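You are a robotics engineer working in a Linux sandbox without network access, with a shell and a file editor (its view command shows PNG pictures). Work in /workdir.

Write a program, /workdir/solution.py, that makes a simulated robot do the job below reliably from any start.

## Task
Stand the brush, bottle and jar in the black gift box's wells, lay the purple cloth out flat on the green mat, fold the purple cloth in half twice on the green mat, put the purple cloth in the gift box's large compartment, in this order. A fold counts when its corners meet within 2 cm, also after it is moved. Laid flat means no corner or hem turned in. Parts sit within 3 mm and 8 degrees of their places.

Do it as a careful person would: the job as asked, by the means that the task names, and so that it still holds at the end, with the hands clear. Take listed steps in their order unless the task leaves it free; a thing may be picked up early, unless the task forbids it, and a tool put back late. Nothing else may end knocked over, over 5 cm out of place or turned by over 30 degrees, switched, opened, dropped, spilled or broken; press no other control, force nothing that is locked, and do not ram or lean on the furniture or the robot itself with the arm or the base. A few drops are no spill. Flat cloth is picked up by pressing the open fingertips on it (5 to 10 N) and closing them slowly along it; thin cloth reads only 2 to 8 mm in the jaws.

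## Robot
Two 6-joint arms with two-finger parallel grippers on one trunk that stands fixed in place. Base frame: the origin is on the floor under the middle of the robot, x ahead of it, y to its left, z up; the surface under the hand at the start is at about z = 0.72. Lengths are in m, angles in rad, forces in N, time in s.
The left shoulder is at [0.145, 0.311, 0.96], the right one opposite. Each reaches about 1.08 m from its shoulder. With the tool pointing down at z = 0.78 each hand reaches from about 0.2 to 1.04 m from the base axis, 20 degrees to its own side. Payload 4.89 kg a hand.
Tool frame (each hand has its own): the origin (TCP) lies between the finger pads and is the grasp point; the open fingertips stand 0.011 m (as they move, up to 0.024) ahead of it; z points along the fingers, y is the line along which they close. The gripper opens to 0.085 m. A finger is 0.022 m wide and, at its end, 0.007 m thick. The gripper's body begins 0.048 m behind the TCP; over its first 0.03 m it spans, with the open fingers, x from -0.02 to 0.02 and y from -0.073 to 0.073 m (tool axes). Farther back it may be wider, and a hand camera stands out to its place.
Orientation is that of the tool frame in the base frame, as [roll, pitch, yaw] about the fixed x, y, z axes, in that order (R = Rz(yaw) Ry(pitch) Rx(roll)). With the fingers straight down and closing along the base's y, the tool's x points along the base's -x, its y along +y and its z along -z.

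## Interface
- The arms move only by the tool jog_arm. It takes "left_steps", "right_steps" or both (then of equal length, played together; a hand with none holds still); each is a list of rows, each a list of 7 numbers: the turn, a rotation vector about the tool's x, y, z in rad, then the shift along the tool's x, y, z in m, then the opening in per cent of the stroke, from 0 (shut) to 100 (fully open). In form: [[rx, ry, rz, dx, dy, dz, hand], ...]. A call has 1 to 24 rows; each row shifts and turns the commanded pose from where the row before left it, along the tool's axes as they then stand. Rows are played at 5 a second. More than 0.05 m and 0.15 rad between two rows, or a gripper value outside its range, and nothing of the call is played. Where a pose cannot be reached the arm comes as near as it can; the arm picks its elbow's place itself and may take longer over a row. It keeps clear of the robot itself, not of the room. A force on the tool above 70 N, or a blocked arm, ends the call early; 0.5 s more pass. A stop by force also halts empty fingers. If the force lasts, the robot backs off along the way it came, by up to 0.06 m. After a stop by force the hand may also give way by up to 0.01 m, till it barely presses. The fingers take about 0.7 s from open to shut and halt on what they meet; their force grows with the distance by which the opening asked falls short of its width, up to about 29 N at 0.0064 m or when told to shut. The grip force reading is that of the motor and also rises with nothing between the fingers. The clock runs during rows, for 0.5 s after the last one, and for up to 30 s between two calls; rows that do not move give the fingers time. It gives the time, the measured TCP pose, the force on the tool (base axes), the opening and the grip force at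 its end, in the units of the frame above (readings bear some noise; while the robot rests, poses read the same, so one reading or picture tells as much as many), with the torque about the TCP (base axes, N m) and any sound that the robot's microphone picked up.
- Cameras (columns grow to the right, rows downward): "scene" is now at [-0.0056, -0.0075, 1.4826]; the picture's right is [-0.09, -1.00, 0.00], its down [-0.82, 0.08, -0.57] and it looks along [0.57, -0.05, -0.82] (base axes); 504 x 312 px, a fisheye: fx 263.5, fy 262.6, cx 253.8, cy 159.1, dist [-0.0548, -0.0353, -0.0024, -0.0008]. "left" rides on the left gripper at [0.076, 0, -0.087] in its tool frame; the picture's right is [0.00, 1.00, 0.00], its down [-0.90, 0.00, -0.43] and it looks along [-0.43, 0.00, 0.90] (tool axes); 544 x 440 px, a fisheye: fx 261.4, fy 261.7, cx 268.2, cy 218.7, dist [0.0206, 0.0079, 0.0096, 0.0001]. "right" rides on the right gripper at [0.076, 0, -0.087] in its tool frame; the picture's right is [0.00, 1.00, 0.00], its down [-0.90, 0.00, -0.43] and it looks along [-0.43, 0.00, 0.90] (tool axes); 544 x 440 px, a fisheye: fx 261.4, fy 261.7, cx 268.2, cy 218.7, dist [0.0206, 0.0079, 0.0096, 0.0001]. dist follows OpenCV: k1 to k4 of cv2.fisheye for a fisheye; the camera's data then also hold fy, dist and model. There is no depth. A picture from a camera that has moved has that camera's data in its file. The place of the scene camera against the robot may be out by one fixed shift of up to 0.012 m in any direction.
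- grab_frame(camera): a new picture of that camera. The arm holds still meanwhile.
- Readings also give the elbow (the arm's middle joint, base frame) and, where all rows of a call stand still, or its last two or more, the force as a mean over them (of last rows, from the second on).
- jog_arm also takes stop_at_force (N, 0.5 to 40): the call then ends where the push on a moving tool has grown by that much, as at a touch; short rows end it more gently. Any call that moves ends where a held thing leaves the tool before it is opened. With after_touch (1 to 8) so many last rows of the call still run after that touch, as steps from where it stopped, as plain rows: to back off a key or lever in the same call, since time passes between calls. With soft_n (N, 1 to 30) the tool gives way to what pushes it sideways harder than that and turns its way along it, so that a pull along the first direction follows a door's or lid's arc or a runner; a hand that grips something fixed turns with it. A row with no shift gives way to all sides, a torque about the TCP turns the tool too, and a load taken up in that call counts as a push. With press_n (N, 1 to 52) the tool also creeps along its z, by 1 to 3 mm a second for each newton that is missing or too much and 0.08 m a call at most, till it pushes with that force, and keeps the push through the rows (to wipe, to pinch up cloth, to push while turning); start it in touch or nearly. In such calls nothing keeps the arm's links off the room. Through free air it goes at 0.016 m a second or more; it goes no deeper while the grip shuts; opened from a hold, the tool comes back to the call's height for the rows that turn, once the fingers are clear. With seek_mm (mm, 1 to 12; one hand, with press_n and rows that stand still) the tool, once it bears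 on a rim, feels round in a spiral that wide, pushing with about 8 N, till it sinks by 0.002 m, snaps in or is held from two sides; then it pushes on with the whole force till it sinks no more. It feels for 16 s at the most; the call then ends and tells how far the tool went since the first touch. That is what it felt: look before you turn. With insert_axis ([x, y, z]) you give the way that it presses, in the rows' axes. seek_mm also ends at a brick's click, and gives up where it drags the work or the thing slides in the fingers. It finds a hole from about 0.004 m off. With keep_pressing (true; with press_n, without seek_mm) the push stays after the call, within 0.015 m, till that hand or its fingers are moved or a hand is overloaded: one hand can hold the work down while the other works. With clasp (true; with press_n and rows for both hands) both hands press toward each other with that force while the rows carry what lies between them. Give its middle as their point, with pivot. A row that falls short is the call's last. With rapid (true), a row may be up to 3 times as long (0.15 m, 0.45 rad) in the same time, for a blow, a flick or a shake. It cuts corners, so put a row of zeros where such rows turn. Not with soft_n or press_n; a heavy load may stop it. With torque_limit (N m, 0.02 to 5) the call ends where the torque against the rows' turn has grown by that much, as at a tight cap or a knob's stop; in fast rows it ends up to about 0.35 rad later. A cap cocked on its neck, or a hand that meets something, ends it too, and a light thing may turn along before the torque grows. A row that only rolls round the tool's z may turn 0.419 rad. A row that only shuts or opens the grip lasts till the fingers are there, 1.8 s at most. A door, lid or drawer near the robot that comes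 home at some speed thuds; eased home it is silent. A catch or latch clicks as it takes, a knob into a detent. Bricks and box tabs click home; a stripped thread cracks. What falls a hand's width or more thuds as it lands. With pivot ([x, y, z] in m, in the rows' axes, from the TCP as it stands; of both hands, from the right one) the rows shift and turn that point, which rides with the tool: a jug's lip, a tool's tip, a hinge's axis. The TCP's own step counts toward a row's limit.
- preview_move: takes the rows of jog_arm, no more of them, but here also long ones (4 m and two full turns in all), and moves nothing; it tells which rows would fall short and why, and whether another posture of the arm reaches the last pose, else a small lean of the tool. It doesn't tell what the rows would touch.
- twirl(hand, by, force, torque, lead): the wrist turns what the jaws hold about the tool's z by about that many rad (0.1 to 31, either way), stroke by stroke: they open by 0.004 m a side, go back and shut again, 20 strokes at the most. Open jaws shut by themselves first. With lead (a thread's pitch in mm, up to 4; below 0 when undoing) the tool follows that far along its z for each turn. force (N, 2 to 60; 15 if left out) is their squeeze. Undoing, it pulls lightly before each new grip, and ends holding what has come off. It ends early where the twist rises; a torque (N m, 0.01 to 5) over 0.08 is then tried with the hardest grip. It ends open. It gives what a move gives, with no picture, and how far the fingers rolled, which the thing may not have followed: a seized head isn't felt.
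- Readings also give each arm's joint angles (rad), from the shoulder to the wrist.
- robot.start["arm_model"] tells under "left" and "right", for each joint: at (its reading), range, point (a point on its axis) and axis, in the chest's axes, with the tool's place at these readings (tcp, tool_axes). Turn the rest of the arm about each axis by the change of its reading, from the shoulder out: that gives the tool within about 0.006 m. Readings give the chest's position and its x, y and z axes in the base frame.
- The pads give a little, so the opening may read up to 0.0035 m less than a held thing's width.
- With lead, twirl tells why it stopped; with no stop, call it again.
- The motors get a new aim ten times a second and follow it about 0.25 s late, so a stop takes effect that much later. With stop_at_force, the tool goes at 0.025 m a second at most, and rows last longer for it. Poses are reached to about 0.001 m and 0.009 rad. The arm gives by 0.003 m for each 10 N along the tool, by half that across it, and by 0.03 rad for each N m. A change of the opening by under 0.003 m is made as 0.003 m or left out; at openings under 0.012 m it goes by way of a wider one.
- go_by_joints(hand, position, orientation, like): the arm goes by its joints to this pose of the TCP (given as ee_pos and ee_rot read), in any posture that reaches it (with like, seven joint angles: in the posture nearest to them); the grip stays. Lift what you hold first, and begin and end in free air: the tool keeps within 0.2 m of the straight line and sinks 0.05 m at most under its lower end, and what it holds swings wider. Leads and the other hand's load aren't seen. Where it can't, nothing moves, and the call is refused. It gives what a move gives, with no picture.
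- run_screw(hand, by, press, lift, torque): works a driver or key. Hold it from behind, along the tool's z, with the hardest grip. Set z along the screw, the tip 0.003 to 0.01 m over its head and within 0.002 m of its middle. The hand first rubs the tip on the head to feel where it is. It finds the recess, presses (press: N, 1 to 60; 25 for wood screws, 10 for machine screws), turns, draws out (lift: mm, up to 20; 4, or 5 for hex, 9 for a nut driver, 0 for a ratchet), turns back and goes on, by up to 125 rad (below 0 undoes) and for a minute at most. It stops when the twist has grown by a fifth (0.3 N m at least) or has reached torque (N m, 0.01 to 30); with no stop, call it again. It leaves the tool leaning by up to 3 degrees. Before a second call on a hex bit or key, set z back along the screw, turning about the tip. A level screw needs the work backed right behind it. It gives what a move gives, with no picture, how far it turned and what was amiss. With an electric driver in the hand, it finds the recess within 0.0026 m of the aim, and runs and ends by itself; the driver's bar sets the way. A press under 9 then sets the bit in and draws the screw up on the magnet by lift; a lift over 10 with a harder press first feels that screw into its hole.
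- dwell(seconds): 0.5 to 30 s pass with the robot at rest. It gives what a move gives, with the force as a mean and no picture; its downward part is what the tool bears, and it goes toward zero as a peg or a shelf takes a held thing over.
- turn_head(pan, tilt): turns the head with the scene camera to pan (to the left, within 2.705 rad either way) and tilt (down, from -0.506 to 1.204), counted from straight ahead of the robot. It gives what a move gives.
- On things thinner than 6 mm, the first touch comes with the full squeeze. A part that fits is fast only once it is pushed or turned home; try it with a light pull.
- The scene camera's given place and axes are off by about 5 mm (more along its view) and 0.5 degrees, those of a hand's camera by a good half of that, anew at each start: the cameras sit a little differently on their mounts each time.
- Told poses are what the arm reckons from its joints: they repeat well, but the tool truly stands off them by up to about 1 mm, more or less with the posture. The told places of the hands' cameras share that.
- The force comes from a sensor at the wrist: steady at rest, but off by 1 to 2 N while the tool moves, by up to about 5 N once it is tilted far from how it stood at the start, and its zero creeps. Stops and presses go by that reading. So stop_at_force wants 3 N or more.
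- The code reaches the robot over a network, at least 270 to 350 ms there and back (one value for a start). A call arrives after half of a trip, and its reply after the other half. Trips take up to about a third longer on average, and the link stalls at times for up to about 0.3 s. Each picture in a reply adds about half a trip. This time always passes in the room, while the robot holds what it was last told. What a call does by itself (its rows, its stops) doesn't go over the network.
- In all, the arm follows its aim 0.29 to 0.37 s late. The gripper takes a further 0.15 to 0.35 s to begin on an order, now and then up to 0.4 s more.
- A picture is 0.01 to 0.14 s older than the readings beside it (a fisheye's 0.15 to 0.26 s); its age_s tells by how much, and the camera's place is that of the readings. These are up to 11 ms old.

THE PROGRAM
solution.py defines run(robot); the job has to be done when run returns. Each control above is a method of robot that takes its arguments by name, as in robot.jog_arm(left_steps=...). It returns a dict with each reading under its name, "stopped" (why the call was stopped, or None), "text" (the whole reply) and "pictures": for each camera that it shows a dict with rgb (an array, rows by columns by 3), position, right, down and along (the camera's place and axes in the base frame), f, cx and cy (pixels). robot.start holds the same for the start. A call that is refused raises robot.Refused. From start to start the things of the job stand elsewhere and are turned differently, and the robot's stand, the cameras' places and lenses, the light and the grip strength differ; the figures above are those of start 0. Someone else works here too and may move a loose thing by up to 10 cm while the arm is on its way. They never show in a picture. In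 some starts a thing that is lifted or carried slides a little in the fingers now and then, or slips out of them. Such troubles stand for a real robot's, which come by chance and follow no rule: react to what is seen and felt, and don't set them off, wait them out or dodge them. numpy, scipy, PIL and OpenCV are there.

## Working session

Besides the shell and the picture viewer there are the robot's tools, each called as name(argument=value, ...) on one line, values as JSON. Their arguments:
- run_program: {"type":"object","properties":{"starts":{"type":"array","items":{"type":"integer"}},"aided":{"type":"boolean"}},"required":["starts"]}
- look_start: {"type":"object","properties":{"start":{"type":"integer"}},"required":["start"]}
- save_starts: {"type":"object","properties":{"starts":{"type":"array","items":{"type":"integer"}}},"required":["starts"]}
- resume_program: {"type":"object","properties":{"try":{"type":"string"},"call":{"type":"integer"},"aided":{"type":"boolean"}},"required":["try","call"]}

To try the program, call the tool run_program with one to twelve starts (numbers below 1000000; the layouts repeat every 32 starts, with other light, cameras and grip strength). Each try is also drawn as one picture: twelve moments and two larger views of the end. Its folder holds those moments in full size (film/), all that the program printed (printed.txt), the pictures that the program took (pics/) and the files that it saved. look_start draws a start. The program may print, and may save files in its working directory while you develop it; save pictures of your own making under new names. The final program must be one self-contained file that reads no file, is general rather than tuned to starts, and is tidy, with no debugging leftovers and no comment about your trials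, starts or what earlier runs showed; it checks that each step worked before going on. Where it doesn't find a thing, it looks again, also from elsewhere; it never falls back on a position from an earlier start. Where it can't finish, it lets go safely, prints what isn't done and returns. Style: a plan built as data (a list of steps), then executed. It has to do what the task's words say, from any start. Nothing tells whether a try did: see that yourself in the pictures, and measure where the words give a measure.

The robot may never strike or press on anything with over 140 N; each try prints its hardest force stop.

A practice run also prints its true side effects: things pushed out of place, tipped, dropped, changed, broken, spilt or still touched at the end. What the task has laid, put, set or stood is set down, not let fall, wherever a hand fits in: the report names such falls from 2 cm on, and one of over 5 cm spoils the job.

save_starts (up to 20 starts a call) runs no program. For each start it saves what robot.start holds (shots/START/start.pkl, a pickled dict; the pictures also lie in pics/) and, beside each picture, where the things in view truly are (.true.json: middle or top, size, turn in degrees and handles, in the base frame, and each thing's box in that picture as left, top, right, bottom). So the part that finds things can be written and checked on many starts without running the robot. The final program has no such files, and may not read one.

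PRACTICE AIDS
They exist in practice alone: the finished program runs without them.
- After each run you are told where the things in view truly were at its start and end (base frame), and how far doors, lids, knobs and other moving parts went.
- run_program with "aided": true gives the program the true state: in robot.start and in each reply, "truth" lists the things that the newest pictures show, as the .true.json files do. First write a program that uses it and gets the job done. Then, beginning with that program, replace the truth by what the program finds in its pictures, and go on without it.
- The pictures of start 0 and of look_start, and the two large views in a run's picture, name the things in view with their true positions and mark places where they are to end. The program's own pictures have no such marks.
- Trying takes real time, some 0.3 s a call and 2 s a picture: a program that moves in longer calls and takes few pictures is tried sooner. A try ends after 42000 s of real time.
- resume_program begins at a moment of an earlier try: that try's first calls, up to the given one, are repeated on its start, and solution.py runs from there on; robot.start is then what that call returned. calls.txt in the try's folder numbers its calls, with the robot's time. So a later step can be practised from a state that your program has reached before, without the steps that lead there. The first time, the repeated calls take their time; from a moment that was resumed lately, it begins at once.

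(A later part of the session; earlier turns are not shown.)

```bash
cd /workdir; cat dev/sheet.py dev/pinch.py
```

```text
# ---------------------------------------------------------------- seeing the cloth

SIDE = 0.287                 # the cloth's edge

Tip = namedtuple("Tip", "place angle inward")


def purpleness(view):
    red, blue, _ = view.tints()
    return np.minimum(red + blue - 0.36, 2 * np.minimum(red + 0.03, blue - 0.15))


class Outline:
    """The cloth's outline from above, anticlockwise in even steps."""

    STEP = 0.002

    def __init__(self, points, cut_off):
        closed = np.vstack([points, points[:1]])
        run = np.append(0, np.cumsum(np.linalg.norm(np.diff(closed, axis=0), axis=1)))
        self.points = np.stack([np.interp(np.arange(0, run[-1], self.STEP), run, column) for column in closed.T], 1)
        shape = (self.points * 1000).astype(np.float32)
        if cv2.contourArea(shape, oriented=True) < 0:
            self.points = self.points[::-1]
        moments = cv2.moments(shape)
        self.share = moments["m00"] * 1e-6 / SIDE ** 2
        self.centre = np.array([moments["m10"], moments["m01"]]) / moments["m00"] / 1000
        self.cut_off = cut_off
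        self.corners = self._fitted_corners()
        self.sides = np.linalg.norm(np.roll(self.corners, -1, 0) - self.corners, axis=1)
        self.middle = self.corners.mean(0)
        self.outward = np.array([unit(corner - self.middle) for corner in self.corners])
        self.points_out = self.points[(self.points @ self.outward.T).argmax(0)]
        self.gaps = ((self.corners - self.points_out) * self.outward).sum(1)
        widths = [np.ptp(self.points[(self.points - point) @ way > -0.003] @ leftward(way)) for point, way in zip(self.points_out, self.outward)]
        self.faults = np.maximum(self.gaps, np.subtract(widths, 0.011))      # a corner that is turned in is blunt

    def _fitted_corners(self):
        """Where straight lines through the middle parts of the four sides meet."""
        rough, lines = rectangle_round(self.points), []
        for start, end in zip(rough, np.roll(rough, -1, 0)):
            way, span = unit(end - start), length(end - start)
            along, inward = (self.points - start) @ way, (self.points - start) @ leftward(way)
            on_side = (np.abs(along / span - 0.5) < 0.36) & (inward < 0.03)
            if on_side.sum() < 12:
                return rough
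            slope, offset = np.polyfit(along[on_side], inward[on_side], 1)
            normal = leftward(way) - np.clip(slope, -0.3, 0.3) * way
            lines.append((normal, normal @ start + offset))
        return np.array([np.linalg.solve([a[0], b[0]], [a[1], b[1]]) for a, b in zip(lines[-1:] + lines, lines)])

    def halving(self, way):
        """The middles of the two sides that `way` crosses, the second further that way."""
        middles = (self.corners + np.roll(self.corners, 1, 0)) / 2
        index = np.argmax([unit(each - self.middle) @ way for each in middles])
        return middles[index - 2], middles[index]

    def flaw(self):
        """By how much the outline falls short of the open cloth's: at a corner, along a hem or by being askew."""
        hems = np.linalg.norm(self.points_out - np.roll(self.points_out, 1, 0), axis=1)
        diagonals = np.linalg.norm(self.corners[:2] - self.corners[2:], axis=1)
        return max(self.faults.max(), SIDE - 0.003 - hems.min(), np.ptp(diagonals) / 2 - 0.005)

    def beside(self, tip, toward, distance):
        """The edge so far from a tip toward another place, and the way along it."""
        index = np.linalg.norm(self.points - tip, axis=1).argmin()
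        steps = np.array([distance - 0.02, distance, distance + 0.02]) / self.STEP
        before, edge, after = min((self.points[(index + (side * steps).astype(int)) % len(self.points)] for side in (1, -1)),
                                  key=lambda points: length(points[2] - toward))
        return edge, unit(after - before)

    def depth(self, points):
        """How far inside the outline each point lies."""
        shape = (self.points * 1000).astype(np.float32)
        return np.array([cv2.pointPolygonTest(shape, tuple(point * 1000), True) for point in points]) / 1000

    def bends(self):
        """Every point of the outline, with the angle that it makes there."""
        ahead, behind = (np.arctan2(*(np.roll(self.points, shift, 0) - self.points).T[::-1]) for shift in (-12, 12))
        angles = (behind - ahead) % (2 * np.pi)
        return list(map(Tip, self.points, angles, heading(ahead + angles / 2).T))

    def tips(self, bluntest=2.4):
        """The places where the outline comes to a point."""
        bends = self.bends()
        angles = np.array([bend.angle for bend in bends])
        sharpest = ndimage.minimum_filter1d(angles, 18, mode="wrap")
        return [bends[i] for i in np.flatnonzero((angles == sharpest) & (angles < max(bluntest, angles.min() + 0.01)))]

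    def shoulders(self, grip):
        """Where cloth that trails from `grip` stands out most to either side of its tail, the wider side first."""
        rays = self.points - grip
        reach = np.linalg.norm(rays, axis=1)
        spread = (reach > 0.65 * reach.max()) * np.arctan2(rays @ leftward(rays[reach.argmax()]), rays @ rays[reach.argmax()])
        return [self.bends()[i] for i in sorted((spread.argmax(), spread.argmin()), key=lambda i: -abs(spread[i]))]

    def hems(self):
        """Pairs of tips that may be the two ends of one hem, each with how much speaks against that."""
        found = []
        for first, second in itertools.permutations(self.tips(2.5), 2):
            way, span = unit(second.place - first.place), length(second.place - first.place)
            if not 0.72 * SIDE < span < 1.08 * SIDE or leftward(way) @ (self.centre - first.place) < 0:
                continue
            bulge = np.abs(self.depth(np.linspace(first.place, second.place, 12))).max()
            inward = [unit(leftward(way) + way), unit(leftward(way) - way)]
            skew = sum(abs(wrap(bearing(tip.inward) - bearing(ideal))) + 0.5 * abs(tip.angle - 1.65)
                       for tip, ideal in zip((first, second), inward))
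            ends = [Tip(tip.place, tip.angle, unit(tip.inward + ideal)) for tip, ideal in zip((first, second), inward)]
            found.append((skew + 25 * bulge + 30 * max(0.0, 0.96 * SIDE - span), ends))
        return found


def cloth_outline(views, near, half=0.4, cell=0.0015, z=TABLE + 0.002):
    """The outline that all the views agree on, or None where they show no cloth."""
    chart = Chart(near, half, cell, z)
    score = np.min([np.where(view.shows(chart.points), view.sample(purpleness(view), chart.points), np.inf) for view in views], 0)
    unseen = np.isinf(score)
    mask = ndimage.binary_opening(ndimage.binary_closing((score > 0) & ~unseen, iterations=2))
    for points, area in chart.patches(mask)[:1]:
        if area > 0.003:
            columns, rows = chart.cells(points).round().astype(int).T
            cut_off = ndimage.binary_dilation(unseen, iterations=3, border_value=1)[rows, columns].any()
            return Outline(ndimage.gaussian_filter1d(points, 1.0, axis=0, mode="wrap"), bool(cut_off))
    return None

# ---------------------------------------------------------------- hands on the cloth

# The fingers are set down round `place`, `opening` apart along `inward`, and meet `shift` further that way.
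# They may be turned off that line by up to `swing`.
Pinch = namedtuple("Pinch", "place inward opening shift swing", defaults=[0.0, 0.0])

# The fingers bear on the cloth with `press` while they close by `gather`; then they rise by `ease`, and shut.
Nip = namedtuple("Nip", "press gather ease", defaults=[STROKE, 0.0])


def pinch_at(edge, inward, margin, opening, swing=0.7):
    """A pinch whose outer finger starts `margin` inside the cloth's edge, while the inner one stands still."""
    return Pinch(edge + (margin + opening / 2) * inward, inward, opening, opening / 2, swing)


def trailing(hang, run):
    """A path of (way still to go, height) that sweeps the hem of hanging cloth along for `run`, and lays it out."""
    return [(hang + run + 0.02, hang + 0.03), (hang + run, hang - 0.008),
            (0.9 * hang + 0.25 * run, 0.9 * hang - 0.008), (0.45 * hang, 0.42 * hang)]


class Pincher:
    """Looks at the cloth, pinches it up, carries it and lets it go."""

    def __init__(self, room):
        self.room, self.arms = room, room.arms
        self.seen_at = None

    def holds(self, hand):
        return self.arms.grip[hand] == 0 and self.arms.opening(hand) > 0.0012

    def holding(self):
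        return [hand for hand in HANDS if self.holds(hand)]

    def fingertips(self, hand):
        return self.arms.frame(hand)(UP * fingertip(self.arms.opening(hand)))

    def watch(self, hand, xy, height=0.33, turns=(0.0,), z=TABLE + 0.002):
        """The cloth's outline as one hand's camera shows it from above xy, or None."""
        room, arms, views = self.room, self.arms, []
        for turn in sorted(turns, reverse=bool(arms.pose(hand)[3] > arms.azimuth(hand, xy))):
            yaw = arms.azimuth(hand, xy) + turn
            over = pose(xy + heading(yaw) * (0.066 - 0.12 * height), TABLE + height, yaw)
            room.bring({hand: over}, STROKE, staying=self.holding())
            views.append(arms.look(hand))
        return cloth_outline(views, xy, z=z)

    def find(self, height=0.33, **how):
        """The whole outline of the cloth, which lies free; looked for ever further afield."""
        room, xy = self.room, self.seen_at
        elsewhere = [room.spot(room.middle + out, along) for along in (-0.3, 0.05, 0.4) for out in (0.1, -0.12)]
        if xy is None:
            outline = cloth_outline(room.head_views(), room.mat, 0.8, 0.004)
            xy = elsewhere.pop(0) if outline is None else outline.centre
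        for _ in range(10):
            outline = self.watch(room.handiest(xy), xy, height, **how)
            if outline is not None and not outline.cut_off:
                self.seen_at = outline.centre
                return outline
            if outline is not None:
                xy, height = outline.centre, min(height + 0.05, 0.45)
            elif elsewhere:
                xy, height = elsewhere.pop(0), 0.38
        self.seen_at = None
        raise Trouble("the purple cloth is not in sight")

    def tips_at(self, xy, height, yaw, lean, opening):
        """The pose with the fingertips over xy, the lowest of them `height` above the table."""
        axes = frame_of(pose(xy, 0, yaw, lean)).axes
        rise = np.abs(axes[2, :2]) @ (0.011, opening / 2 + 0.007)
        place = at_height(xy, TABLE + height + rise) - axes[:, 2] * fingertip(opening)
        return pose(place, place[2], yaw, lean)

    def lean_for(self, hand, xy, height, opening=0.0, least=(0.0, 0.0), line=None):
        """How the hand must lean, from `least` on, to have its fingertips there: along `line` if a little will do, else outward."""
        outward, steps = unit(xy - self.arms.shoulder[hand][:2]), np.arange(0, 0.9 + 2 * min(height, 0.15), 0.02)[:, None]
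        leans = least + steps * outward
        if line is not None:
            leans = np.vstack([least + steps[:30] * line * np.sign(line @ outward), leans])
        return next((lean for lean in leans if self.arms.stretch(hand, self.tips_at(xy, height, 0.0, lean, opening)) <= 0), leans[-1])

    def reaching(self, hand, xy, height, yaw, lean=(0.0, 0.0), opening=0.0, line=None):
        """The same as a pose, and higher where the gripper would meet something."""
        obstacles = self.room.obstacles()
        for extra in np.arange(0, 0.1, 0.004):
            q = self.tips_at(xy, height + extra, yaw, self.lean_for(hand, xy, height + extra, opening, lean, line), opening)
            if self.arms.clear_of(hand, q, opening, obstacles) > -0.003:
                break
        return q

    def awkward(self, poses):
        """How ill it suits the arms to have the hands at these poses."""
        arms, obstacles = self.arms, self.room.obstacles()
        reached = {hand: arms.within_reach(hand, q) for hand, q in poses.items()}
        cost = 20 * max(0.045 - arms.apart(reached), 0) if len(poses) > 1 else 0.0
        for hand, q in reached.items():
            cost += 2 * length(q[4:]) ** 2 + 40 * length(q[:2] - poses[hand][:2]) + 5 * max(arms.twist(hand, poses[hand]) - 2.6, 0) \
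                + 8 * max(arms.cramp(hand, q) + 0.02, 0) + 8 * max(0.3 - q[0], 0) + 80 * max(0.01 - arms.clear_of(hand, q, 0.04, obstacles), 0)
        return cost

    def pinch_poses(self, hand, pinch, turn, least):
        """The ways to set both fingertips down for a pinch that is to be turned later, each with its cost."""
        arms, obstacles, xy = self.arms, self.room.obstacles(), pinch.place
        swings = [swing for swing in (0.0, -0.2, 0.2, -0.4, 0.4, -0.7, 0.7) if abs(swing) <= pinch.swing]
        for swing, side in itertools.product(swings, (-1, 1)):
            yaw = arms.unwound(hand, pose(xy, TABLE, bearing(pinch.inward) + swing + side * np.pi / 2))[3]
            way = heading(yaw) * np.sign(heading(yaw) @ (xy - arms.shoulder[hand][:2]))
            way *= -1 if arms.cramp(hand, pose(xy, TABLE + 0.02)) > 0 else 1
            for lean in way * (way @ least + np.arange(0, 0.9, 0.04)[:, None]):
                q = self.tips_at(xy, self.room.floor(xy), yaw, lean, pinch.opening)
                if arms.stretch(hand, shifted(q, z=0.015)) <= -0.004 and arms.cramp(hand, q) <= 0:
                    free = arms.clear_of(hand, q, pinch.opening, obstacles)
                    twist = max(arms.twist(hand, q), arms.twist(hand, shifted(q, yaw=turn)))
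                    if free > 0.004 and twist < arms.ROLL - 0.1:
                        yield 2 * abs(swing) + length(lean) + 0.15 * twist + 50 * max(0.01 - free, 0), q
                    break

    def gap_after(self, pinches, poses):
        """The room between the arms once these pinches are made, and lifted a little."""
        arms, holders = self.arms, {hand: self.arms.pose(hand) for hand in self.holding()}
        if len({**holders, **poses}) < 2:
            return np.inf
        return min(arms.apart({**holders, **{hand: arms.within_reach(hand, shifted(q, pinches[hand].shift * pinches[hand].inward, z))
                                             for hand, q in poses.items()}}) for z in (0.0, 0.12))

    def best_poses(self, pinches, turn=0.0):
        """How awkward the pinches are at the least, and the poses for them; None if they cannot be made.

        Hands that come close lean their wrists apart.
        """
        middle, best = np.mean([pinch.place for pinch in pinches.values()], 0), (np.inf, None)
        for lean in (0.0, 0.15, 0.3)[:2 * len(pinches) - 1]:
            choices = itertools.product(*(self.pinch_poses(hand, pinch, turn, lean * unit(middle - pinch.place)) for hand, pinch in pinches.items()))
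            for cost, poses in sorted(((sum(costs), dict(zip(pinches, poses))) for costs, poses in (zip(*each) for each in choices)),
                                      key=lambda each: each[0])[:40]:
                if cost < best[0]:
                    gap = self.gap_after(pinches, poses)
                    cost += 20 * max(0.03 - gap, 0)
                    if gap > -0.005 and cost < best[0]:
                        best = (cost, poses)
            if best[0] < 0.9 and self.gap_after(pinches, best[1]) > 0.03:
                break
        return best

    def easiest(self, pinches):
        """The pinches shared out among the hands in the least awkward way."""
        shares = [dict(zip(hands, pinches)) for hands in (HANDS, HANDS[::-1])]
        return min(shares, key=lambda share: self.best_poses(share)[0])

    def still_there(self, hand, outline, xy):
        """Whether the hand's camera shows the cloth round xy where the outline has it."""
        view, chart = self.arms.look(hand), Chart(xy, 0.07, 0.005, TABLE + 0.003)
        depth = outline.depth(chart.points[..., :2].reshape(-1, 2)).reshape(chart.size, -1)
        telling = view.shows(chart.points) & (np.abs(depth) > 0.007)
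        wrong = ((view.sample(purpleness(view), chart.points) > 0) != (depth > 0))[telling]
        wrong.sum() > 3 and DBG.log("     still there", wrong.sum(), telling.sum())  # dbg
        return wrong.sum() <= 0.05 * telling.sum() + 3

    def approach(self, poses, openings, outline=None):
        """Bring the fingertips to just above their places; given an outline, see that the cloth has not been moved."""
        self.room.bring({hand: shifted(q, z=0.07) for hand, q in poses.items()}, STROKE, staying=self.holding())
        if outline and not all(self.still_there(hand, outline, q[:2]) for hand, q in poses.items()):
            raise Trouble("the purple cloth has been moved")
        self.arms.move({hand: [shifted(q, z=0.035), shifted(q, z=0.016)] for hand, q in poses.items()}, openings, rest=2)

    def touch_down(self, hands, force=4):
        """Lower the hands till one of them bears."""
        self.arms.move({hand: [shifted(self.arms.pose(hand), z=-0.035)] for hand in hands}, step=0.008, stop_at_force=force)

    def stroking(self, hand, inward, gaps, shift):
        """Rows that set the fingers to these gaps along the table, and move the hand inward by `shift` of each change."""
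        q, line = self.arms.pose(hand), unit(self.arms.frame(hand).axes[:2, 1])
        line *= np.sign(line @ inward)
        return [(shifted(q, line * shift * (gaps[0] - gap), fingertip(gap) - fingertip(gaps[0])), gap) for gap in gaps]

    def close_fingers(self, pinches, by, rise=0.0, **options):
        """Close the fingers along the cloth till they are nearer `by` so much than they were set down, or shut."""
        spans = {hand: (min(self.arms.opening(hand), pinch.opening), max(pinch.opening - by, 0.0)) for hand, pinch in pinches.items()}
        count = max(int(np.ceil(np.ptp(span) / 0.0055)) for span in spans.values())
        shares = np.concatenate([np.zeros(2 if rise else 4), np.linspace(0, 1, count + 1), np.ones(3)])
        rows = {hand: self.stroking(hand, pinch.inward, np.interp(shares, (0, 1), spans[hand]), pinch.shift / pinch.opening)
                for hand, pinch in pinches.items()}
        return self.arms.play({hand: [(shifted(q, z=rise), gap) for q, gap in rows[hand]] for hand in rows}, **options)

    def nip(self, pinches, how):
        """Press the open fingertips on the cloth, close them along it and lift; returns the hands that missed."""
        arms = self.arms
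        self.touch_down(pinches)
        if how.gather and self.close_fingers(pinches, how.gather, press_n=how.press):
            self.close_fingers(pinches, how.gather, press_n=how.press)
        DBG.log("     press", tuple(how), [(hand, arms.readings[hand + "_force"], arms.readings[hand + "_moment"], round(float(self.fingertips(hand)[2] - TABLE), 4), arms.opening(hand)) for hand in pinches])  # dbg
        if how.ease:
            self.close_fingers(pinches, STROKE, how.ease)
            DBG.log("     shut", [(hand, arms.readings[hand + "_force"], round(float(self.fingertips(hand)[2] - TABLE), 4), arms.opening(hand)) for hand in pinches])  # dbg
        with contextlib.suppress(Slip):
            arms.move({hand: [shifted(arms.pose(hand), z=0.015)] for hand in pinches}, step=0.008, rest=1)
        DBG.log("     nip", [(hand, arms.pose(hand)[3:].round(2).tolist(), arms.opening(hand), arms.squeeze(hand)) for hand in pinches])  # dbg
        return [hand for hand in pinches if not self.holds(hand)]

    def pinch(self, pinches, outline=None, turn=0.0, how=Nip(7)):
        """Take hold of the cloth. With an outline, that is done exactly there; else a hand that misses has a wider try."""
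        arms, poses = self.arms, self.best_poses(pinches, turn)[1]
        if poses is None:
            raise Trouble("there is no room to pinch the purple cloth")
        self.approach(poses, {hand: pinches[hand].opening for hand in poses}, outline)
        missed = self.nip(pinches, how)
        if missed and outline is None:
            wider = {hand: pinches[hand]._replace(opening=pinches[hand].opening + 0.012, shift=pinches[hand].shift * 1.25) for hand in missed}
            arms.set_grips({hand: wider[hand].opening for hand in missed})
            arms.move({hand: [shifted(poses[hand], pinch.shift / 4 * pinch.inward, 0.016)] for hand, pinch in wider.items()}, rest=1)
            missed = self.nip(wider, Nip(how.press + 2))
        elif missed and how.gather:
            self.unpinch({hand: pinch.inward for hand, pinch in pinches.items()}, 0.055, 0.0)
        if missed:
            raise Trouble("the fingers missed the purple cloth")

    def pat(self, hand, xy, way):
        """Press the fingertips on the cloth at xy, where there is room for them."""
        arms, poses = self.arms, self.best_poses({hand: Pinch(xy, way, 0.012, swing=0.7)})[1]
        DBG.log("     pat", hand, bool(poses))  # dbg
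        if poses:
            self.approach({hand: shifted(poses[hand], z=0.018)}, {hand: 0.012})
            self.touch_down([hand], 3)
            arms.play({hand: [(arms.pose(hand), 0.012)] * 6}, press_n=5)
            arms.go(hand, shifted(arms.pose(hand), z=0.05))

    def carry(self, legs, **options):
        """Take the hands through legs of {hand: pose}, and see that they still hold the cloth."""
        self.arms.move({hand: [leg[hand] for leg in legs] for hand in legs[0]}, **options)
        if not all(self.holds(hand) for hand in legs[0]):
            raise Slip("the purple cloth slipped from the fingers")

    def legs(self, ends, turns, lead, path, **how):
        """The poses along a path of (way still to go, height) to `ends`, with each hand's yaw and lean as in `turns`."""
        return [{hand: self.reaching(hand, end - lead * back, height, turns[hand][0], turns[hand][1:], **how)
                 for hand, end in ends.items()} for back, height in path]

    def draw_out(self, legs):
        self.carry(legs[:1], rest=2)
        self.carry(legs[1:], step=0.025)

    def shake(self, hands):
        arms, swing = self.arms, 0.09 * self.room.out
        arms.play({hand: [(arms.within_reach(hand, shifted(arms.pose(hand), -swing * k)), 0.0) for k in (1, 0, 1, 0, 0)]
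                   for hand in hands}, rapid=True)

    def let_go(self, hands, opening=0.045, ahead=(0.0, 0.0), rise=0.0):
        arms = self.arms
        arms.play({hand: [(arms.within_reach(hand, shifted(arms.pose(hand), np.multiply(ahead, share), rise * share)), opening)
                          for share in (0.0, 0.0, 0.25, 0.5, 0.75, 1.0)] for hand in hands})
        arms.move({hand: [shifted(arms.pose(hand), z=0.05)] for hand in hands})

    def unpinch(self, inwards, opening, shift, press=4):
        """Press the fingertips down and open them, the hand moving outward by `shift` of that, which smooths a ridge."""
        arms = self.arms
        self.touch_down(inwards, 3)
        gaps = np.concatenate([[0.0], np.linspace(0.012, opening, 7), [opening]])
        rows = {hand: self.stroking(hand, inward, gaps, shift) for hand, inward in inwards.items()}
        arms.play({hand: [(rows[hand][0][0], arms.grip[hand])] * 2 + rows[hand][1:] for hand in rows}, press_n=press)
        DBG.log("     unpinch", [(hand, np.round(arms.readings[hand + "_force"], 1), round(self.fingertips(hand)[2] - TABLE, 4)) for hand in inwards])  # dbg
        with contextlib.suppress(Slip):
            arms.move({hand: [shifted(arms.pose(hand), z=0.015)] for hand in inwards})
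        arms.move({hand: [shifted(arms.pose(hand), z=0.035)] for hand in inwards})
```

```bash
cd /workdir; cat dev/fold.py dev/plan.py dev/e16.py dev/dbg.py
```

```text
# ---------------------------------------------------------------- folding and stowing the cloth

class Spoilt(Trouble):
    """The cloth is out of shape, and has to be laid out afresh."""


class Folder:
    """Folds the flat cloth twice and puts it in the box.

    Lifted by a ridge on the line of the fold, the cloth hangs doubled, and is laid down so.
    """

    def __init__(self, hands):
        self.hands, self.room, self.arms = hands, hands.room, hands.arms
        self.folds = []          # the sides of the cloth on which its folds lie
        self.hang = 0.132        # how far the cloth reaches from the fingers that hold its fold
        self.outline = None

    def second_fold_cost(self, middle, line):
        """How awkward it is to pinch the cloth, folded once, at both ends of a line; allowing for it to lie a little further off."""
        pinches = [Pinch(middle + 0.012 * unit(middle) + side * 0.05 * line, leftward(line), 0.045) for side in (1, -1)]
        left, right = sorted(pinches, key=lambda pinch: -pinch.place @ leftward(unit(middle)))
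        return np.clip(self.hands.best_poses(dict(left=left, right=right))[0] - 0.65, 0, 9)

    def stowing_cost(self, middle, spine):
        """How awkward it is to take the cloth, folded twice, by its spine."""
        ways = self.hands.pinch_poses(self.room.box_hand, Pinch(middle + 0.065 * spine, spine, 0.042), 0.0, np.zeros(2))
        return min((cost for cost, _ in ways), default=3.0)

    def warping(self, poses, lead):
        """How much the arms would have to tip a ridge that is held at these poses."""
        leans = [self.hands.lean_for(hand, q[:2], q[2] - TABLE - fingertip(0), 0.0, q[4:], lead) - q[4:] for hand, q in poses.items()]
        return sum(4 * abs(lean @ leftward(lead)) + max(lean @ lead, 0) for lean in leans)

    def best_laying(self, poses, width, run, sequel):
        """The hands' poses once the held cloth is laid down, the way to lead it and where its middle is to lie.

        `sequel` tells how well a place suits the step that follows.
        """
        room, hands, options, best = self.room, self.hands, [], (np.inf,)
        between, obstacles = np.mean([q[:2] for q in poses.values()], 0), room.obstacles()
        for side, *offset in itertools.product((1, -1), np.linspace(-0.132, 0.132, 12), np.linspace(-0.14, 0.14, 11)):
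            lead, spot = side * leftward(unit(poses["left"][:2] - between)), room.spot(*offset)
            inside = room.within_mat(spot + [a * SIDE / 4 * lead + b * width / 2 * leftward(lead) for a in (1, -1) for b in (1, -1)])
            free = free_from(obstacles, spot - lead * run / 2, lead, (SIDE / 4 + 0.02 + run / 2, width / 2))
            options.append((25 * max(0.03 - inside, 0) + 200 * max(0.012 - inside, 0) + 40 * max(0.03 - free, 0)
                            + 0.5 * length(spot - room.HANDY * room.out), lead, spot))
        for cost, lead, spot in sorted(options, key=lambda each: each[0]):
            ends = {hand: shifted(q, spot + lead * (self.hang - SIDE / 4) - between) for hand, q in poses.items()}
            starts = {hand: shifted(q, -lead * (self.hang + run), self.hang) for hand, q in ends.items()}
            for extra in (lambda: self.warping(ends, lead) + self.warping(starts, lead), lambda: hands.awkward(ends),
                          lambda: 0.5 * hands.awkward(starts), lambda: sequel(spot, lead)):
                cost += extra() if cost < best[0] - 0.05 else 0.05
            if cost < best[0] - 0.05:
                best = (cost, ends, lead, spot)
        DBG.log("     laying", round(best[0], 2), "lead", best[2], "at", best[3])  # dbg
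        return best[1:]

    def hem_reaches(self, hand):
        """How far the cloth is seen to reach to either side of the ridge that the hands hold."""
        view, here = self.arms.look(hand), self.hands.fingertips(hand)[:2]
        inward, steps = unit(self.hands.fingertips(OTHER[hand])[:2] - here), np.arange(0.09, 0.175, 0.001)
        lines = here + np.arange(0, 0.045, 0.005)[:, None, None] * inward
        reaches = []
        for side in (1, -1):
            points = at_height(lines + side * steps[:, None] * leftward(inward), TABLE + 0.004)
            shown = view.shows(points)[:, 25:60].all(1)
            if shown.any():
                reaches.append(steps[0] + 0.001 * np.median((view.sample(purpleness(view), points) > 0).sum(1)[shown]))
        return reaches

    def fold_pinches(self, outline, way, insets, opening):
        """Pinches near both ends of the line that halves the cloth along `way`."""
        first, second = outline.halving(way)
        line = unit(second - first)
        return self.hands.easiest([Pinch(place, leftward(line), opening) for place in (first + insets[0] * line, second - insets[1] * line)])

    def take_fold(self, outline, pinches, how):
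        """Pinch up a ridge on the line of the fold, and see that as much cloth lies to either side of it."""
        hands = self.hands
        DBG.log("     take fold", pinches["left"].opening, tuple(how), round(hands.best_poses(pinches)[0], 2))  # dbg
        hands.pinch(pinches, outline, how=how)
        reaches = np.array([reach for hand in HANDS for reach in self.hem_reaches(hand)] or [self.hang])
        DBG.rel("pinched", self.arms, HANDS, pinches["left"].inward, True); DBG.log("     reaches", (reaches * 1000).round())  # dbg
        if np.ptp(reaches) > 0.017 or not 0.116 < reaches.mean() < 0.145:
            hands.unpinch({hand: pinch.inward for hand, pinch in pinches.items()}, 0.06, 0.0)
            raise Trouble("the fingers did not catch the line of the fold")
        self.hang = reaches.mean() - 0.002

    def lay_doubled(self, width, run, low, sequel):
        """Lift the cloth by the ridge that the hands hold, and lay it on the mat with that fold ahead.

        Its hems are first drawn along for `run`, which takes the slack out of the lower layer.
        """
        arms, hands, hang = self.arms, self.hands, self.hang
        poses = {hand: pose(hands.fingertips(hand), TABLE + 0.028, arms.pose(hand)[3], arms.pose(hand)[4:]) for hand in HANDS}
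        ends, lead, hands.seen_at = self.best_laying(poses, width, run, sequel)
        path = [(hang + run + 0.02, hang + 0.03), (hang + run, hang), (hang + 0.55 * run, hang - 0.009), (hang + 0.05 * run, hang - 0.02),
                (0.65 * hang, 0.55 * hang), (0.043, 0.03), (0.022, low + 0.002), (0.0, low)]
        turns = {hand: q[3:] for hand, q in poses.items()}
        lifted, legs = (hands.legs({hand: q[:2] for hand, q in places.items()}, turns, lead, way, line=lead)
                        for places, way in ((poses, [(0.0, hang + 0.03)]), (ends, path)))
        hands.carry(lifted + legs[:1], step=0.025, rest=3)
        DBG.rel("hanging", arms, HANDS, lead, True)  # dbg
        hands.carry(legs[1:], step=0.025)
        DBG.rel("carried", arms, HANDS, lead, True); DBG.log("       lean", [(arms.pose(hand)[4:] @ np.c_[lead, leftward(lead)]).round(2) for hand in HANDS], [hands.fingertips(hand).round(4) for hand in HANDS])  # dbg
        self.folds.append(lead)

    def look_folded(self, z=TABLE):
        """The folded cloth's outline, and its size across its last fold and along it."""
        count = len(self.folds)
        self.outline = self.hands.find(0.32 - 0.06 * count, turns=(-1.2, 1.2), z=z + 0.0025 * count)
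        DBG.state("folded%d" % count, self.room, self.outline, 0.23 - 0.05 * count); DBG.folded(count, self.folds[-1])  # dbg
        return [length(np.subtract(*self.outline.halving(way))) for way in (self.folds[-1], leftward(self.folds[-1]))]

    def look_at_packet(self, z=TABLE):
        """See that the layers of the cloth, folded twice, lie on each other."""
        sizes = self.look_folded(z)
        neat = 0.134 < min(sizes) and max(sizes) < 0.16 and self.outline.gaps.max() < 0.012
        DBG.log("     neat", neat); neat = neat or V["lenient"]  # dbg
        if not neat:
            raise Spoilt("the corners of the purple cloth do not meet")

    def pat_corners(self, hand=None):
        """Press down the four corners where they lie on each other, for they may be curled."""
        index = (self.outline.outward @ sum(self.folds)).argmin()
        inward = -self.outline.outward[index]
        place = self.outline.corners[index] + 0.021 * inward
        self.hands.pat(hand or self.room.handiest(place), place, inward)

    def fold_once(self, attempt):
        room, hands = self.room, self.hands
        self.folds, outline = [], hands.find()
        DBG.state("flat", room, outline, 0.18)  # dbg
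        if outline.flaw() > 0.013 or room.within_mat(outline.points) < 0:
            raise Spoilt("the purple cloth no longer lies flat on the mat")
        options = [self.fold_pinches(outline, way, (0.02, 0.02), V["fold1"][0]) for way in (room.out, room.left)]
        self.take_fold(outline, options[hands.best_poses(options[0])[1] is None], Nip(*V["fold1"][1:3], V["fold1"][3] / (1 + attempt)))
        self.lay_doubled(SIDE, 0.06, 0.004, self.second_fold_cost)
        hands.let_go(HANDS, 0.04, 0.045 * self.folds[0], 0.003)
        across, along = self.look_folded()
        if not (0.138 < across < 0.158 and 0.275 < along < 0.308):
            raise Spoilt("the first fold is askew")

    def fold_again(self, attempt):
        hands = self.hands
        if len(self.folds) != 1:
            raise Spoilt("the second fold was broken off")
        if attempt:
            self.look_folded()
        pinches = self.fold_pinches(self.outline, self.folds[0], (0.026, 0.02), V["fold2"][0])
        self.take_fold(self.outline, pinches, Nip(*V["fold2"][1:3], V["fold2"][3] / (1 + attempt)))
        self.lay_doubled(SIDE / 2, V["run"], 0.006, self.stowing_cost)
        hands.let_go(HANDS, 0.022, 0.004 * self.folds[1])
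        self.look_folded()
        DBG.closeup("fold2", hands, self.outline.middle - 0.05 * sum(self.folds), 0.07)  # dbg
        self.pat_corners()
        self.look_at_packet()

    def best_stowing(self, hand, hang, aside):
        """Where in the compartment the fingers that hold the spine are to end, the hand's yaw and lean there, and the turn."""
        room, arms, hands = self.room, self.arms, self.hands
        home, start, obstacles, options = room.box(COMPARTMENT), arms.pose(hand), room.obstacles(), []
        for quarter in range(4):
            lead = heading(bearing(room.box.axes[:, 0]) + quarter * np.pi / 2)
            turn = bearing(lead) - bearing(self.folds[1])
            finish = home[:2] + (hang - 0.069) * lead + aside * leftward(lead)
            yaw, lean = arms.unwound(hand, pose(finish, TABLE, start[3] + turn))[3], turned(UP * turn)[:2, :2] @ start[4:]
            last, first = (hands.reaching(hand, finish - back * lead, height, yaw, lean, line=lead) for back, height in ((0.0, 0.02), (0.18, 0.16)))
            cost = sum(length(q[4:]) + 2 * abs((q[4:] - lean) @ leftward(lead)) for q in (last, first)) + 0.2 * abs(yaw - start[3]) \
                + 2 * max(arms.twist(hand, last) - 2.5, 0) + 3 * (quarter == 2) + 100 * max(0.004 - clearance(shifted(last, 0.014 * lead), 0.02, obstacles), 0)
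            options.append((cost, finish, np.append(yaw, lean), turn))
        DBG.log("     stowing", [round(float(each[0]), 2) for each in options])  # dbg
        return min(options, key=lambda each: each[0])[1:]

    def stow(self, attempt):
        room, arms, hands = self.room, self.arms, self.hands
        hand = min(HANDS, key=lambda hand: max(arms.stretch(hand, pose(xy, TABLE + 0.05)) for xy in (room.box.place, self.outline.middle)))
        DBG.log("     stow hand", hand, "box hand", room.box_hand)  # dbg
        room.find_box(hand)
        if attempt:
            self.look_at_packet()
        hems, edge = self.outline.halving(self.folds[1])
        spine = self.folds[1] = unit(edge - hems)
        hands.pinch({hand: Pinch(hems + (self.hang + 0.012) * spine, -spine, 0.042, 0.018)}, self.outline, how=Nip(6) if attempt > 1 else Nip(0, 0.0, 0.002))
        DBG.rel("pinched3", arms, [hand], spine, True)  # dbg
        here, start, home = hands.fingertips(hand)[:2], arms.pose(hand), room.box(COMPARTMENT)
        hang, floor = (here - hems) @ spine, home[2] - TABLE
        finish, holding, turn = self.best_stowing(hand, hang, (here - hems) @ leftward(spine))
        self.folds = [turned(UP * turn)[:2, :2] @ fold for fold in self.folds]
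        lead, wall = self.folds[1], hang + 0.026
        path = [(wall + 0.03, hang + 0.11), (wall + 0.03, hang + 0.025), (wall - 0.015, hang), (wall - 0.05, 0.75 * hang),
                (0.048, 0.032), (0.018, 0.012), (0.0, 0.007)]
        legs = hands.legs({hand: finish}, {hand: holding}, lead, [(back, floor + height) for back, height in path], line=lead)
        lifted = hands.legs({hand: here}, {hand: start[3:]}, spine, [(0.3 * hang, 0.7 * hang), (0.5 * hang, hang + 0.02), (0.5 * hang, hang + 0.12)])
        try:
            hands.carry(lifted + legs[:1], step=0.025, rest=2)
            DBG.rel("hanging3", arms, [hand], lead, True)  # dbg
            hands.draw_out(legs[1:])
        except Trouble as trouble:
            raise Spoilt(trouble) from None
        DBG.rel("carried3", arms, [hand], lead, True)  # dbg
        hands.seen_at = home[:2]
        hands.let_go([hand], 0.02, 0.014 * lead, 0.004)
        self.look_folded(home[2])
        self.pat_corners(hand)
        self.look_at_packet(home[2])
        DBG.log("off lead/left", ((self.outline.middle - home[:2]) @ np.c_[lead, leftward(lead)] * 1000).round()); DBG.closeup("stowed", hands, self.outline.middle - 0.04 * sum(self.folds), 0.125)  # dbg
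        if np.abs((room.box.inverse()(at_height(self.outline.points, home[2])) - COMPARTMENT)[:, :2]).max() > 0.1:
            raise Trouble("the purple cloth does not lie wholly in the compartment")

# ---------------------------------------------------------------- the plan

# `action` is told how often it has just failed. `put_down` frees the hands after a failure.
Step = namedtuple("Step", "aim action tries put_down")

LAY_OUT = "lay the purple cloth out flat on the green mat"


def make_plan(room):
    fitter, hands = Fitter(room), Pincher(room)
    spreader, folder = Spreader(hands), Folder(hands)
    DBG.folder = folder  # dbg
    return [
        Step("find the green mat and the gift box", room.survey, 4, fitter.put_down),
        Step("calibrate the hands' cameras", room.calibrate, 4, fitter.put_down),
        *(Step(f"stand the {part.name} in its well", functools.partial(fitter.stand, part), 7, fitter.put_down) for part in PARTS),
        Step(LAY_OUT, spreader.lay_flat, 2, spreader.put_down),
        Step("fold the purple cloth in half", folder.fold_once, 4, spreader.put_down),
        Step("fold the purple cloth in half again", folder.fold_again, 4, spreader.put_down),
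        Step("put the purple cloth in the large compartment", folder.stow, 4, spreader.put_down),
        Step("see that the parts still stand in their wells", fitter.review, 4, fitter.put_down),
    ]


def carry_out(plan, room):
    """Take the steps in order, going back to laying the cloth out when it is spoilt; returns the aims that were not reached."""
    aims, index, attempt, setbacks = [step.aim for step in plan], 0, 0, 0
    while index < len(plan):
        step = plan[index]
        try:
            DBG.log("STEP", step.aim, attempt, "real", round(time.time() - DBG.t0))  # dbg
            if step.aim == LAY_OUT: V["cap"] = min(V["cap"], DBG.now() + V["budget"])  # dbg
            step.action(attempt)
            index, attempt = index + 1, 0
        except Trouble as trouble:
            print(f"{step.aim}: {trouble}")
            DBG.log("TROUBLE", trouble)  # dbg
            with contextlib.suppress(Trouble):
                step.put_down()
            if isinstance(trouble, Stuck):
                room.park()
            attempt += 1
            if isinstance(trouble, Spoilt) and setbacks < 6:
                index, attempt, setbacks = aims.index(LAY_OUT), 0, setbacks + 1
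            elif attempt == step.tries and step.aim.startswith("stand"): index, attempt = index + 1, 0  # dbg
            elif isinstance(trouble, Spoilt) or attempt == step.tries:
                break
    return aims[index:]


def run(robot):
    room = Workplace(robot)
    DBG.arms = room.arms; DBG.note(robot.start)  # dbg
    undone = carry_out(make_plan(room), room)
    room.park()
    print("Not done: " + "; ".join(undone) if undone else "Done.")

ORDER = [34, 64, 69, 70, 72, 73, 75, 76, 78, 79, 81, 84]
K = ORDER.index(START) if START in ORDER else 0


def variant(k):
    return dict(budget=520, cap=1e9, edge=k % 2, lenient=True, run=[0.09, 0.09, 0.125][k % 3],
                fold1=[(0.052, 7, 0.026, 0.0045), (0.046, 7, 0.026, 0.0045)][k // 2 % 2],
                fold2=[(0.052, 10, 0.026, 0.0058), (0.046, 10, 0.026, 0.0058), (0.06, 10, 0.024, 0.0058), (0.052, 10, 0.026, 0.0075)][k % 4])


V = variant(K)
_run = run


def run(robot):
    DBG.log(V)
    try:
        _run(robot)
    except (Trouble, SystemExit) as t:
        DBG.log('END', t)
    except Exception:
        DBG.log(traceback.format_exc()); print('crash')
    DBG.log('real', time.time() - DBG.t0)

import time, os, pickle, traceback
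class _Dbg:
    def __init__(self):
        self.f = open('log.txt', 'w'); self.n = 0; self.arms = None; self.truth = {}; self.t0 = time.time(); self.views = 0
        os.makedirs('d', exist_ok=True)
    def now(self):
        return self.arms.readings['t'] if self.arms else 0
    def log(self, *a):
        with np.printoptions(precision=4, suppress=True, linewidth=200):
            print('%6.1f' % self.now(), *a, file=self.f, flush=True)
    def note(self, r):
        for t in r.get('truth') or []:
            self.truth[t['name']] = t
    def saw(self, arms, cam, view):
        self.arms = arms; self.note(arms.readings); self.views += 1
        view.id = self.views; view.cam = cam; self.last = view
        pickle.dump(dict(view={k: v for k, v in view.__dict__.items()}, truth=dict(self.truth), readings={k: v for k, v in arms.readings.items() if k not in ('pictures', 'truth', 'text', 'arm_model')}), open('d/v%03d.pkl' % self.views, 'wb'))
    def corners(self):
        t = self.truth.get('purple cloth')
        return None if t is None else np.array(t['own_corners'])
    def cloth(self, tag):
        t = self.truth.get('purple cloth')
        if t:
            c = np.array(t['own_corners'])
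            self.log(tag, 'TRUE open', t['lies_open'], 'top', t['top_z'], 'sides', np.linalg.norm(c - np.roll(c, -1, 0), axis=1).round(3), t['own_corners'], {k: v for k, v in t.items() if k not in ('name','centre','corners','own_corners','lies_open','top_z','box')})
    def pic(self, tag, view, centre, half=0.27, marks=(), outline=None, z=0.722, size=360):
        ch = Chart(centre, half, 2 * half / size, z)
        im = view.sample(view.rgb, ch.points).copy()
        P = lambda p: tuple(int(round(x)) for x in ch.cells(p[:2]))
        if outline is not None:
            for p in outline[::3]: cv2.circle(im, P(p), 0, (255, 255, 255), -1)
        c = self.corners()
        if c is not None:
            for p in c: cv2.circle(im, P(p), 4, (255, 255, 0), 1)
        for p in marks: cv2.drawMarker(im, P(p), (255, 0, 0), cv2.MARKER_CROSS, 9, 1)
        im = np.ascontiguousarray(im.transpose(1, 0, 2)[::-1, ::-1])
        self.save(tag, im)
    def save(self, tag, im):
        self.n += 1
        cv2.imwrite('d/%03d_%s.png' % (self.n, tag), im[..., ::-1])
    NAMES = {'brush': 'velvet brush', 'bottle': 'cleaner bottle', 'jar': 'stylus gel jar'}
    def box(self, box, share):
        t = self.truth.get('black gift box')
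        self.log('box', round(share, 2), t and ((box.place - t['centre'] + UP * 0.015) * 1000).round(1), t and round(np.degrees(wrap(bearing(box.axes[:, 0]) - np.radians(t['yaw']))), 1), 'tilt', round(np.degrees(box.tilt()), 1))
    def part(self, tag, part, frame, overlap):
        t = self.truth.get(self.NAMES[part.name])
        self.log(tag, part.name, round(overlap, 2), frame and t and ((frame(UP * part.height / 2) - t['centre']) * 1000).round(1), frame and round(np.degrees(frame.tilt())), t and t['tilt'])
    def inhand(self, tag, fitter, part, hand, held):
        v = fitter.arms.look(hand); t = self.truth.get(self.NAMES[part.name]); tool = fitter.arms.frame(hand)
        want = tool * held.inverse(); f, o = part_closely(part, [v], want, (3, 1.5, 0.8)); m = UP * part.height / 2
        self.log('  inhand', tag, 'v', v.id, 'true', t and ((t['centre'] - want(m)) @ tool.axes * 1000).round(1), t and t['tilt'], 'seen', ((f(m) - want(m)) @ tool.axes * 1000).round(1), round(o, 2), 'open', fitter.arms.opening(hand))
        self.save(tag + part.name, v.rgb[100:380, 130:410])
    def seat(self, part):
        t, b = self.truth.get(self.NAMES[part.name]), self.truth.get('black gift box')
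        if t and b:
            self.log('  TRUE seat', part.name, ((np.array(t['centre']) - b['centre'] + UP * (0.015 - part.height / 2)) @ turned(UP * np.radians(b['yaw'])) * 1000).round(1), 'tilt', t['tilt'], 'box', b['centre'], b['yaw'])
    def state(self, tag, room, outline=None, half=0.22, marks=()):
        """true corners in the table's frame (out, to_box, height), mm"""
        t = self.truth.get('purple cloth')
        if t:
            c = np.array(t['own_corners']); r = np.c_[(c[:, :2] - room.mat) @ room.out, (c[:, :2] - room.mat) @ room.to_box, c[:, 2] - TABLE]
            self.log(tag, 'v', self.views, 'open', t['lies_open'], 'top', round((t['top_z'] - TABLE) * 1000), 'sides', (np.linalg.norm(c - np.roll(c, -1, 0), axis=1) * 1000).round().astype(int), 'dg', (np.linalg.norm(c[:2] - c[2:], axis=1) * 1000).round().astype(int), (r * 1000).round().astype(int).tolist())
        if outline is not None:
            self.log('     seen', round(outline.share, 2), (outline.sides * 1000).round().astype(int), 'gaps', (outline.gaps * 1000).round().astype(int), (outline.faults * 1000).round().astype(int), 'flaw', round(outline.flaw() * 1000, 1))
            self.pic(tag, self.last, outline.centre, half, marks, None)
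    def held(self, tag, arms, hands, way, pic=False):
        """true corners against the fingertips (along way, leftward, up), mm"""
        self.truth.pop('purple cloth', None); v = arms.look(hands[0])
        if self.corners() is None: arms.look('scene')
        c = self.corners()
        if c is None: return
        for h in hands:
            d = c - arms.frame(h)(UP * 0.024); near = np.argsort(np.linalg.norm(d, axis=1))[:2 if len(hands) == 2 else 4]
            self.log('    ', tag, h, 'opening', arms.opening(h), (np.c_[d[near, :2] @ way, d[near, :2] @ leftward(way), d[near, 2]] * 1000).round().astype(int).tolist())
        if pic: self.save(tag, v.rgb[60:400, 100:440])
    def rel(self, tag, arms, hands, way, pic=False):
        """all true corners against the middle of the fingertips (along way, leftward, up), mm"""
        self.truth.pop('purple cloth', None); v = arms.look(hands[0])
        if self.corners() is None: arms.look('scene')
        c = self.corners()
        if c is None: return
        d = c - np.mean([arms.frame(h)(UP * 0.024) for h in hands], 0)
        self.log('    ', tag, 'v', v.id, [arms.opening(h) for h in hands], (np.c_[d[:, :2] @ way, d[:, :2] @ leftward(way), d[:, 2]] * 1000).round().astype(int).tolist())
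        if pic: self.save(tag, v.rgb[20:420, 40:504])
    first = 0.0; packet = False
    def closeup(self, tag, hands, xy, height):
        hands.watch(hands.room.handiest(xy), xy, height, (-1.3, 1.3)); self.log('     closeup', tag, 'v', self.views)
    def folded(self, times, way):
        c = self.corners()
        if c is None: return 0.0
        R = np.c_[way, leftward(way)]
        if times == 1:
            pairs = min(([(0, 1), (3, 2)], [(0, 3), (1, 2)]), key=lambda ps: sum(length(c[a] - c[b]) for a, b in ps))
            self.log('FOLDED1', [(round(length(c[a] - c[b]) * 1000), (np.append((c[a] - c[b])[:2] @ R, (c[a] - c[b])[2]) * 1000).round().astype(int).tolist()) for a, b in pairs])
            return max(length(c[a] - c[b]) for a, b in pairs)
        else:
            self.log('FOLDED2', round(np.linalg.norm(c[:, None] - c, axis=2).max() * 1000), (np.c_[(c - c.mean(0))[:, :2] @ R, c[:, 2] - TABLE] * 1000).round().astype(int).tolist())
DBG = _Dbg()
START = int(os.getcwd().split('start')[-1]) if 'start' in os.getcwd() else 0
```

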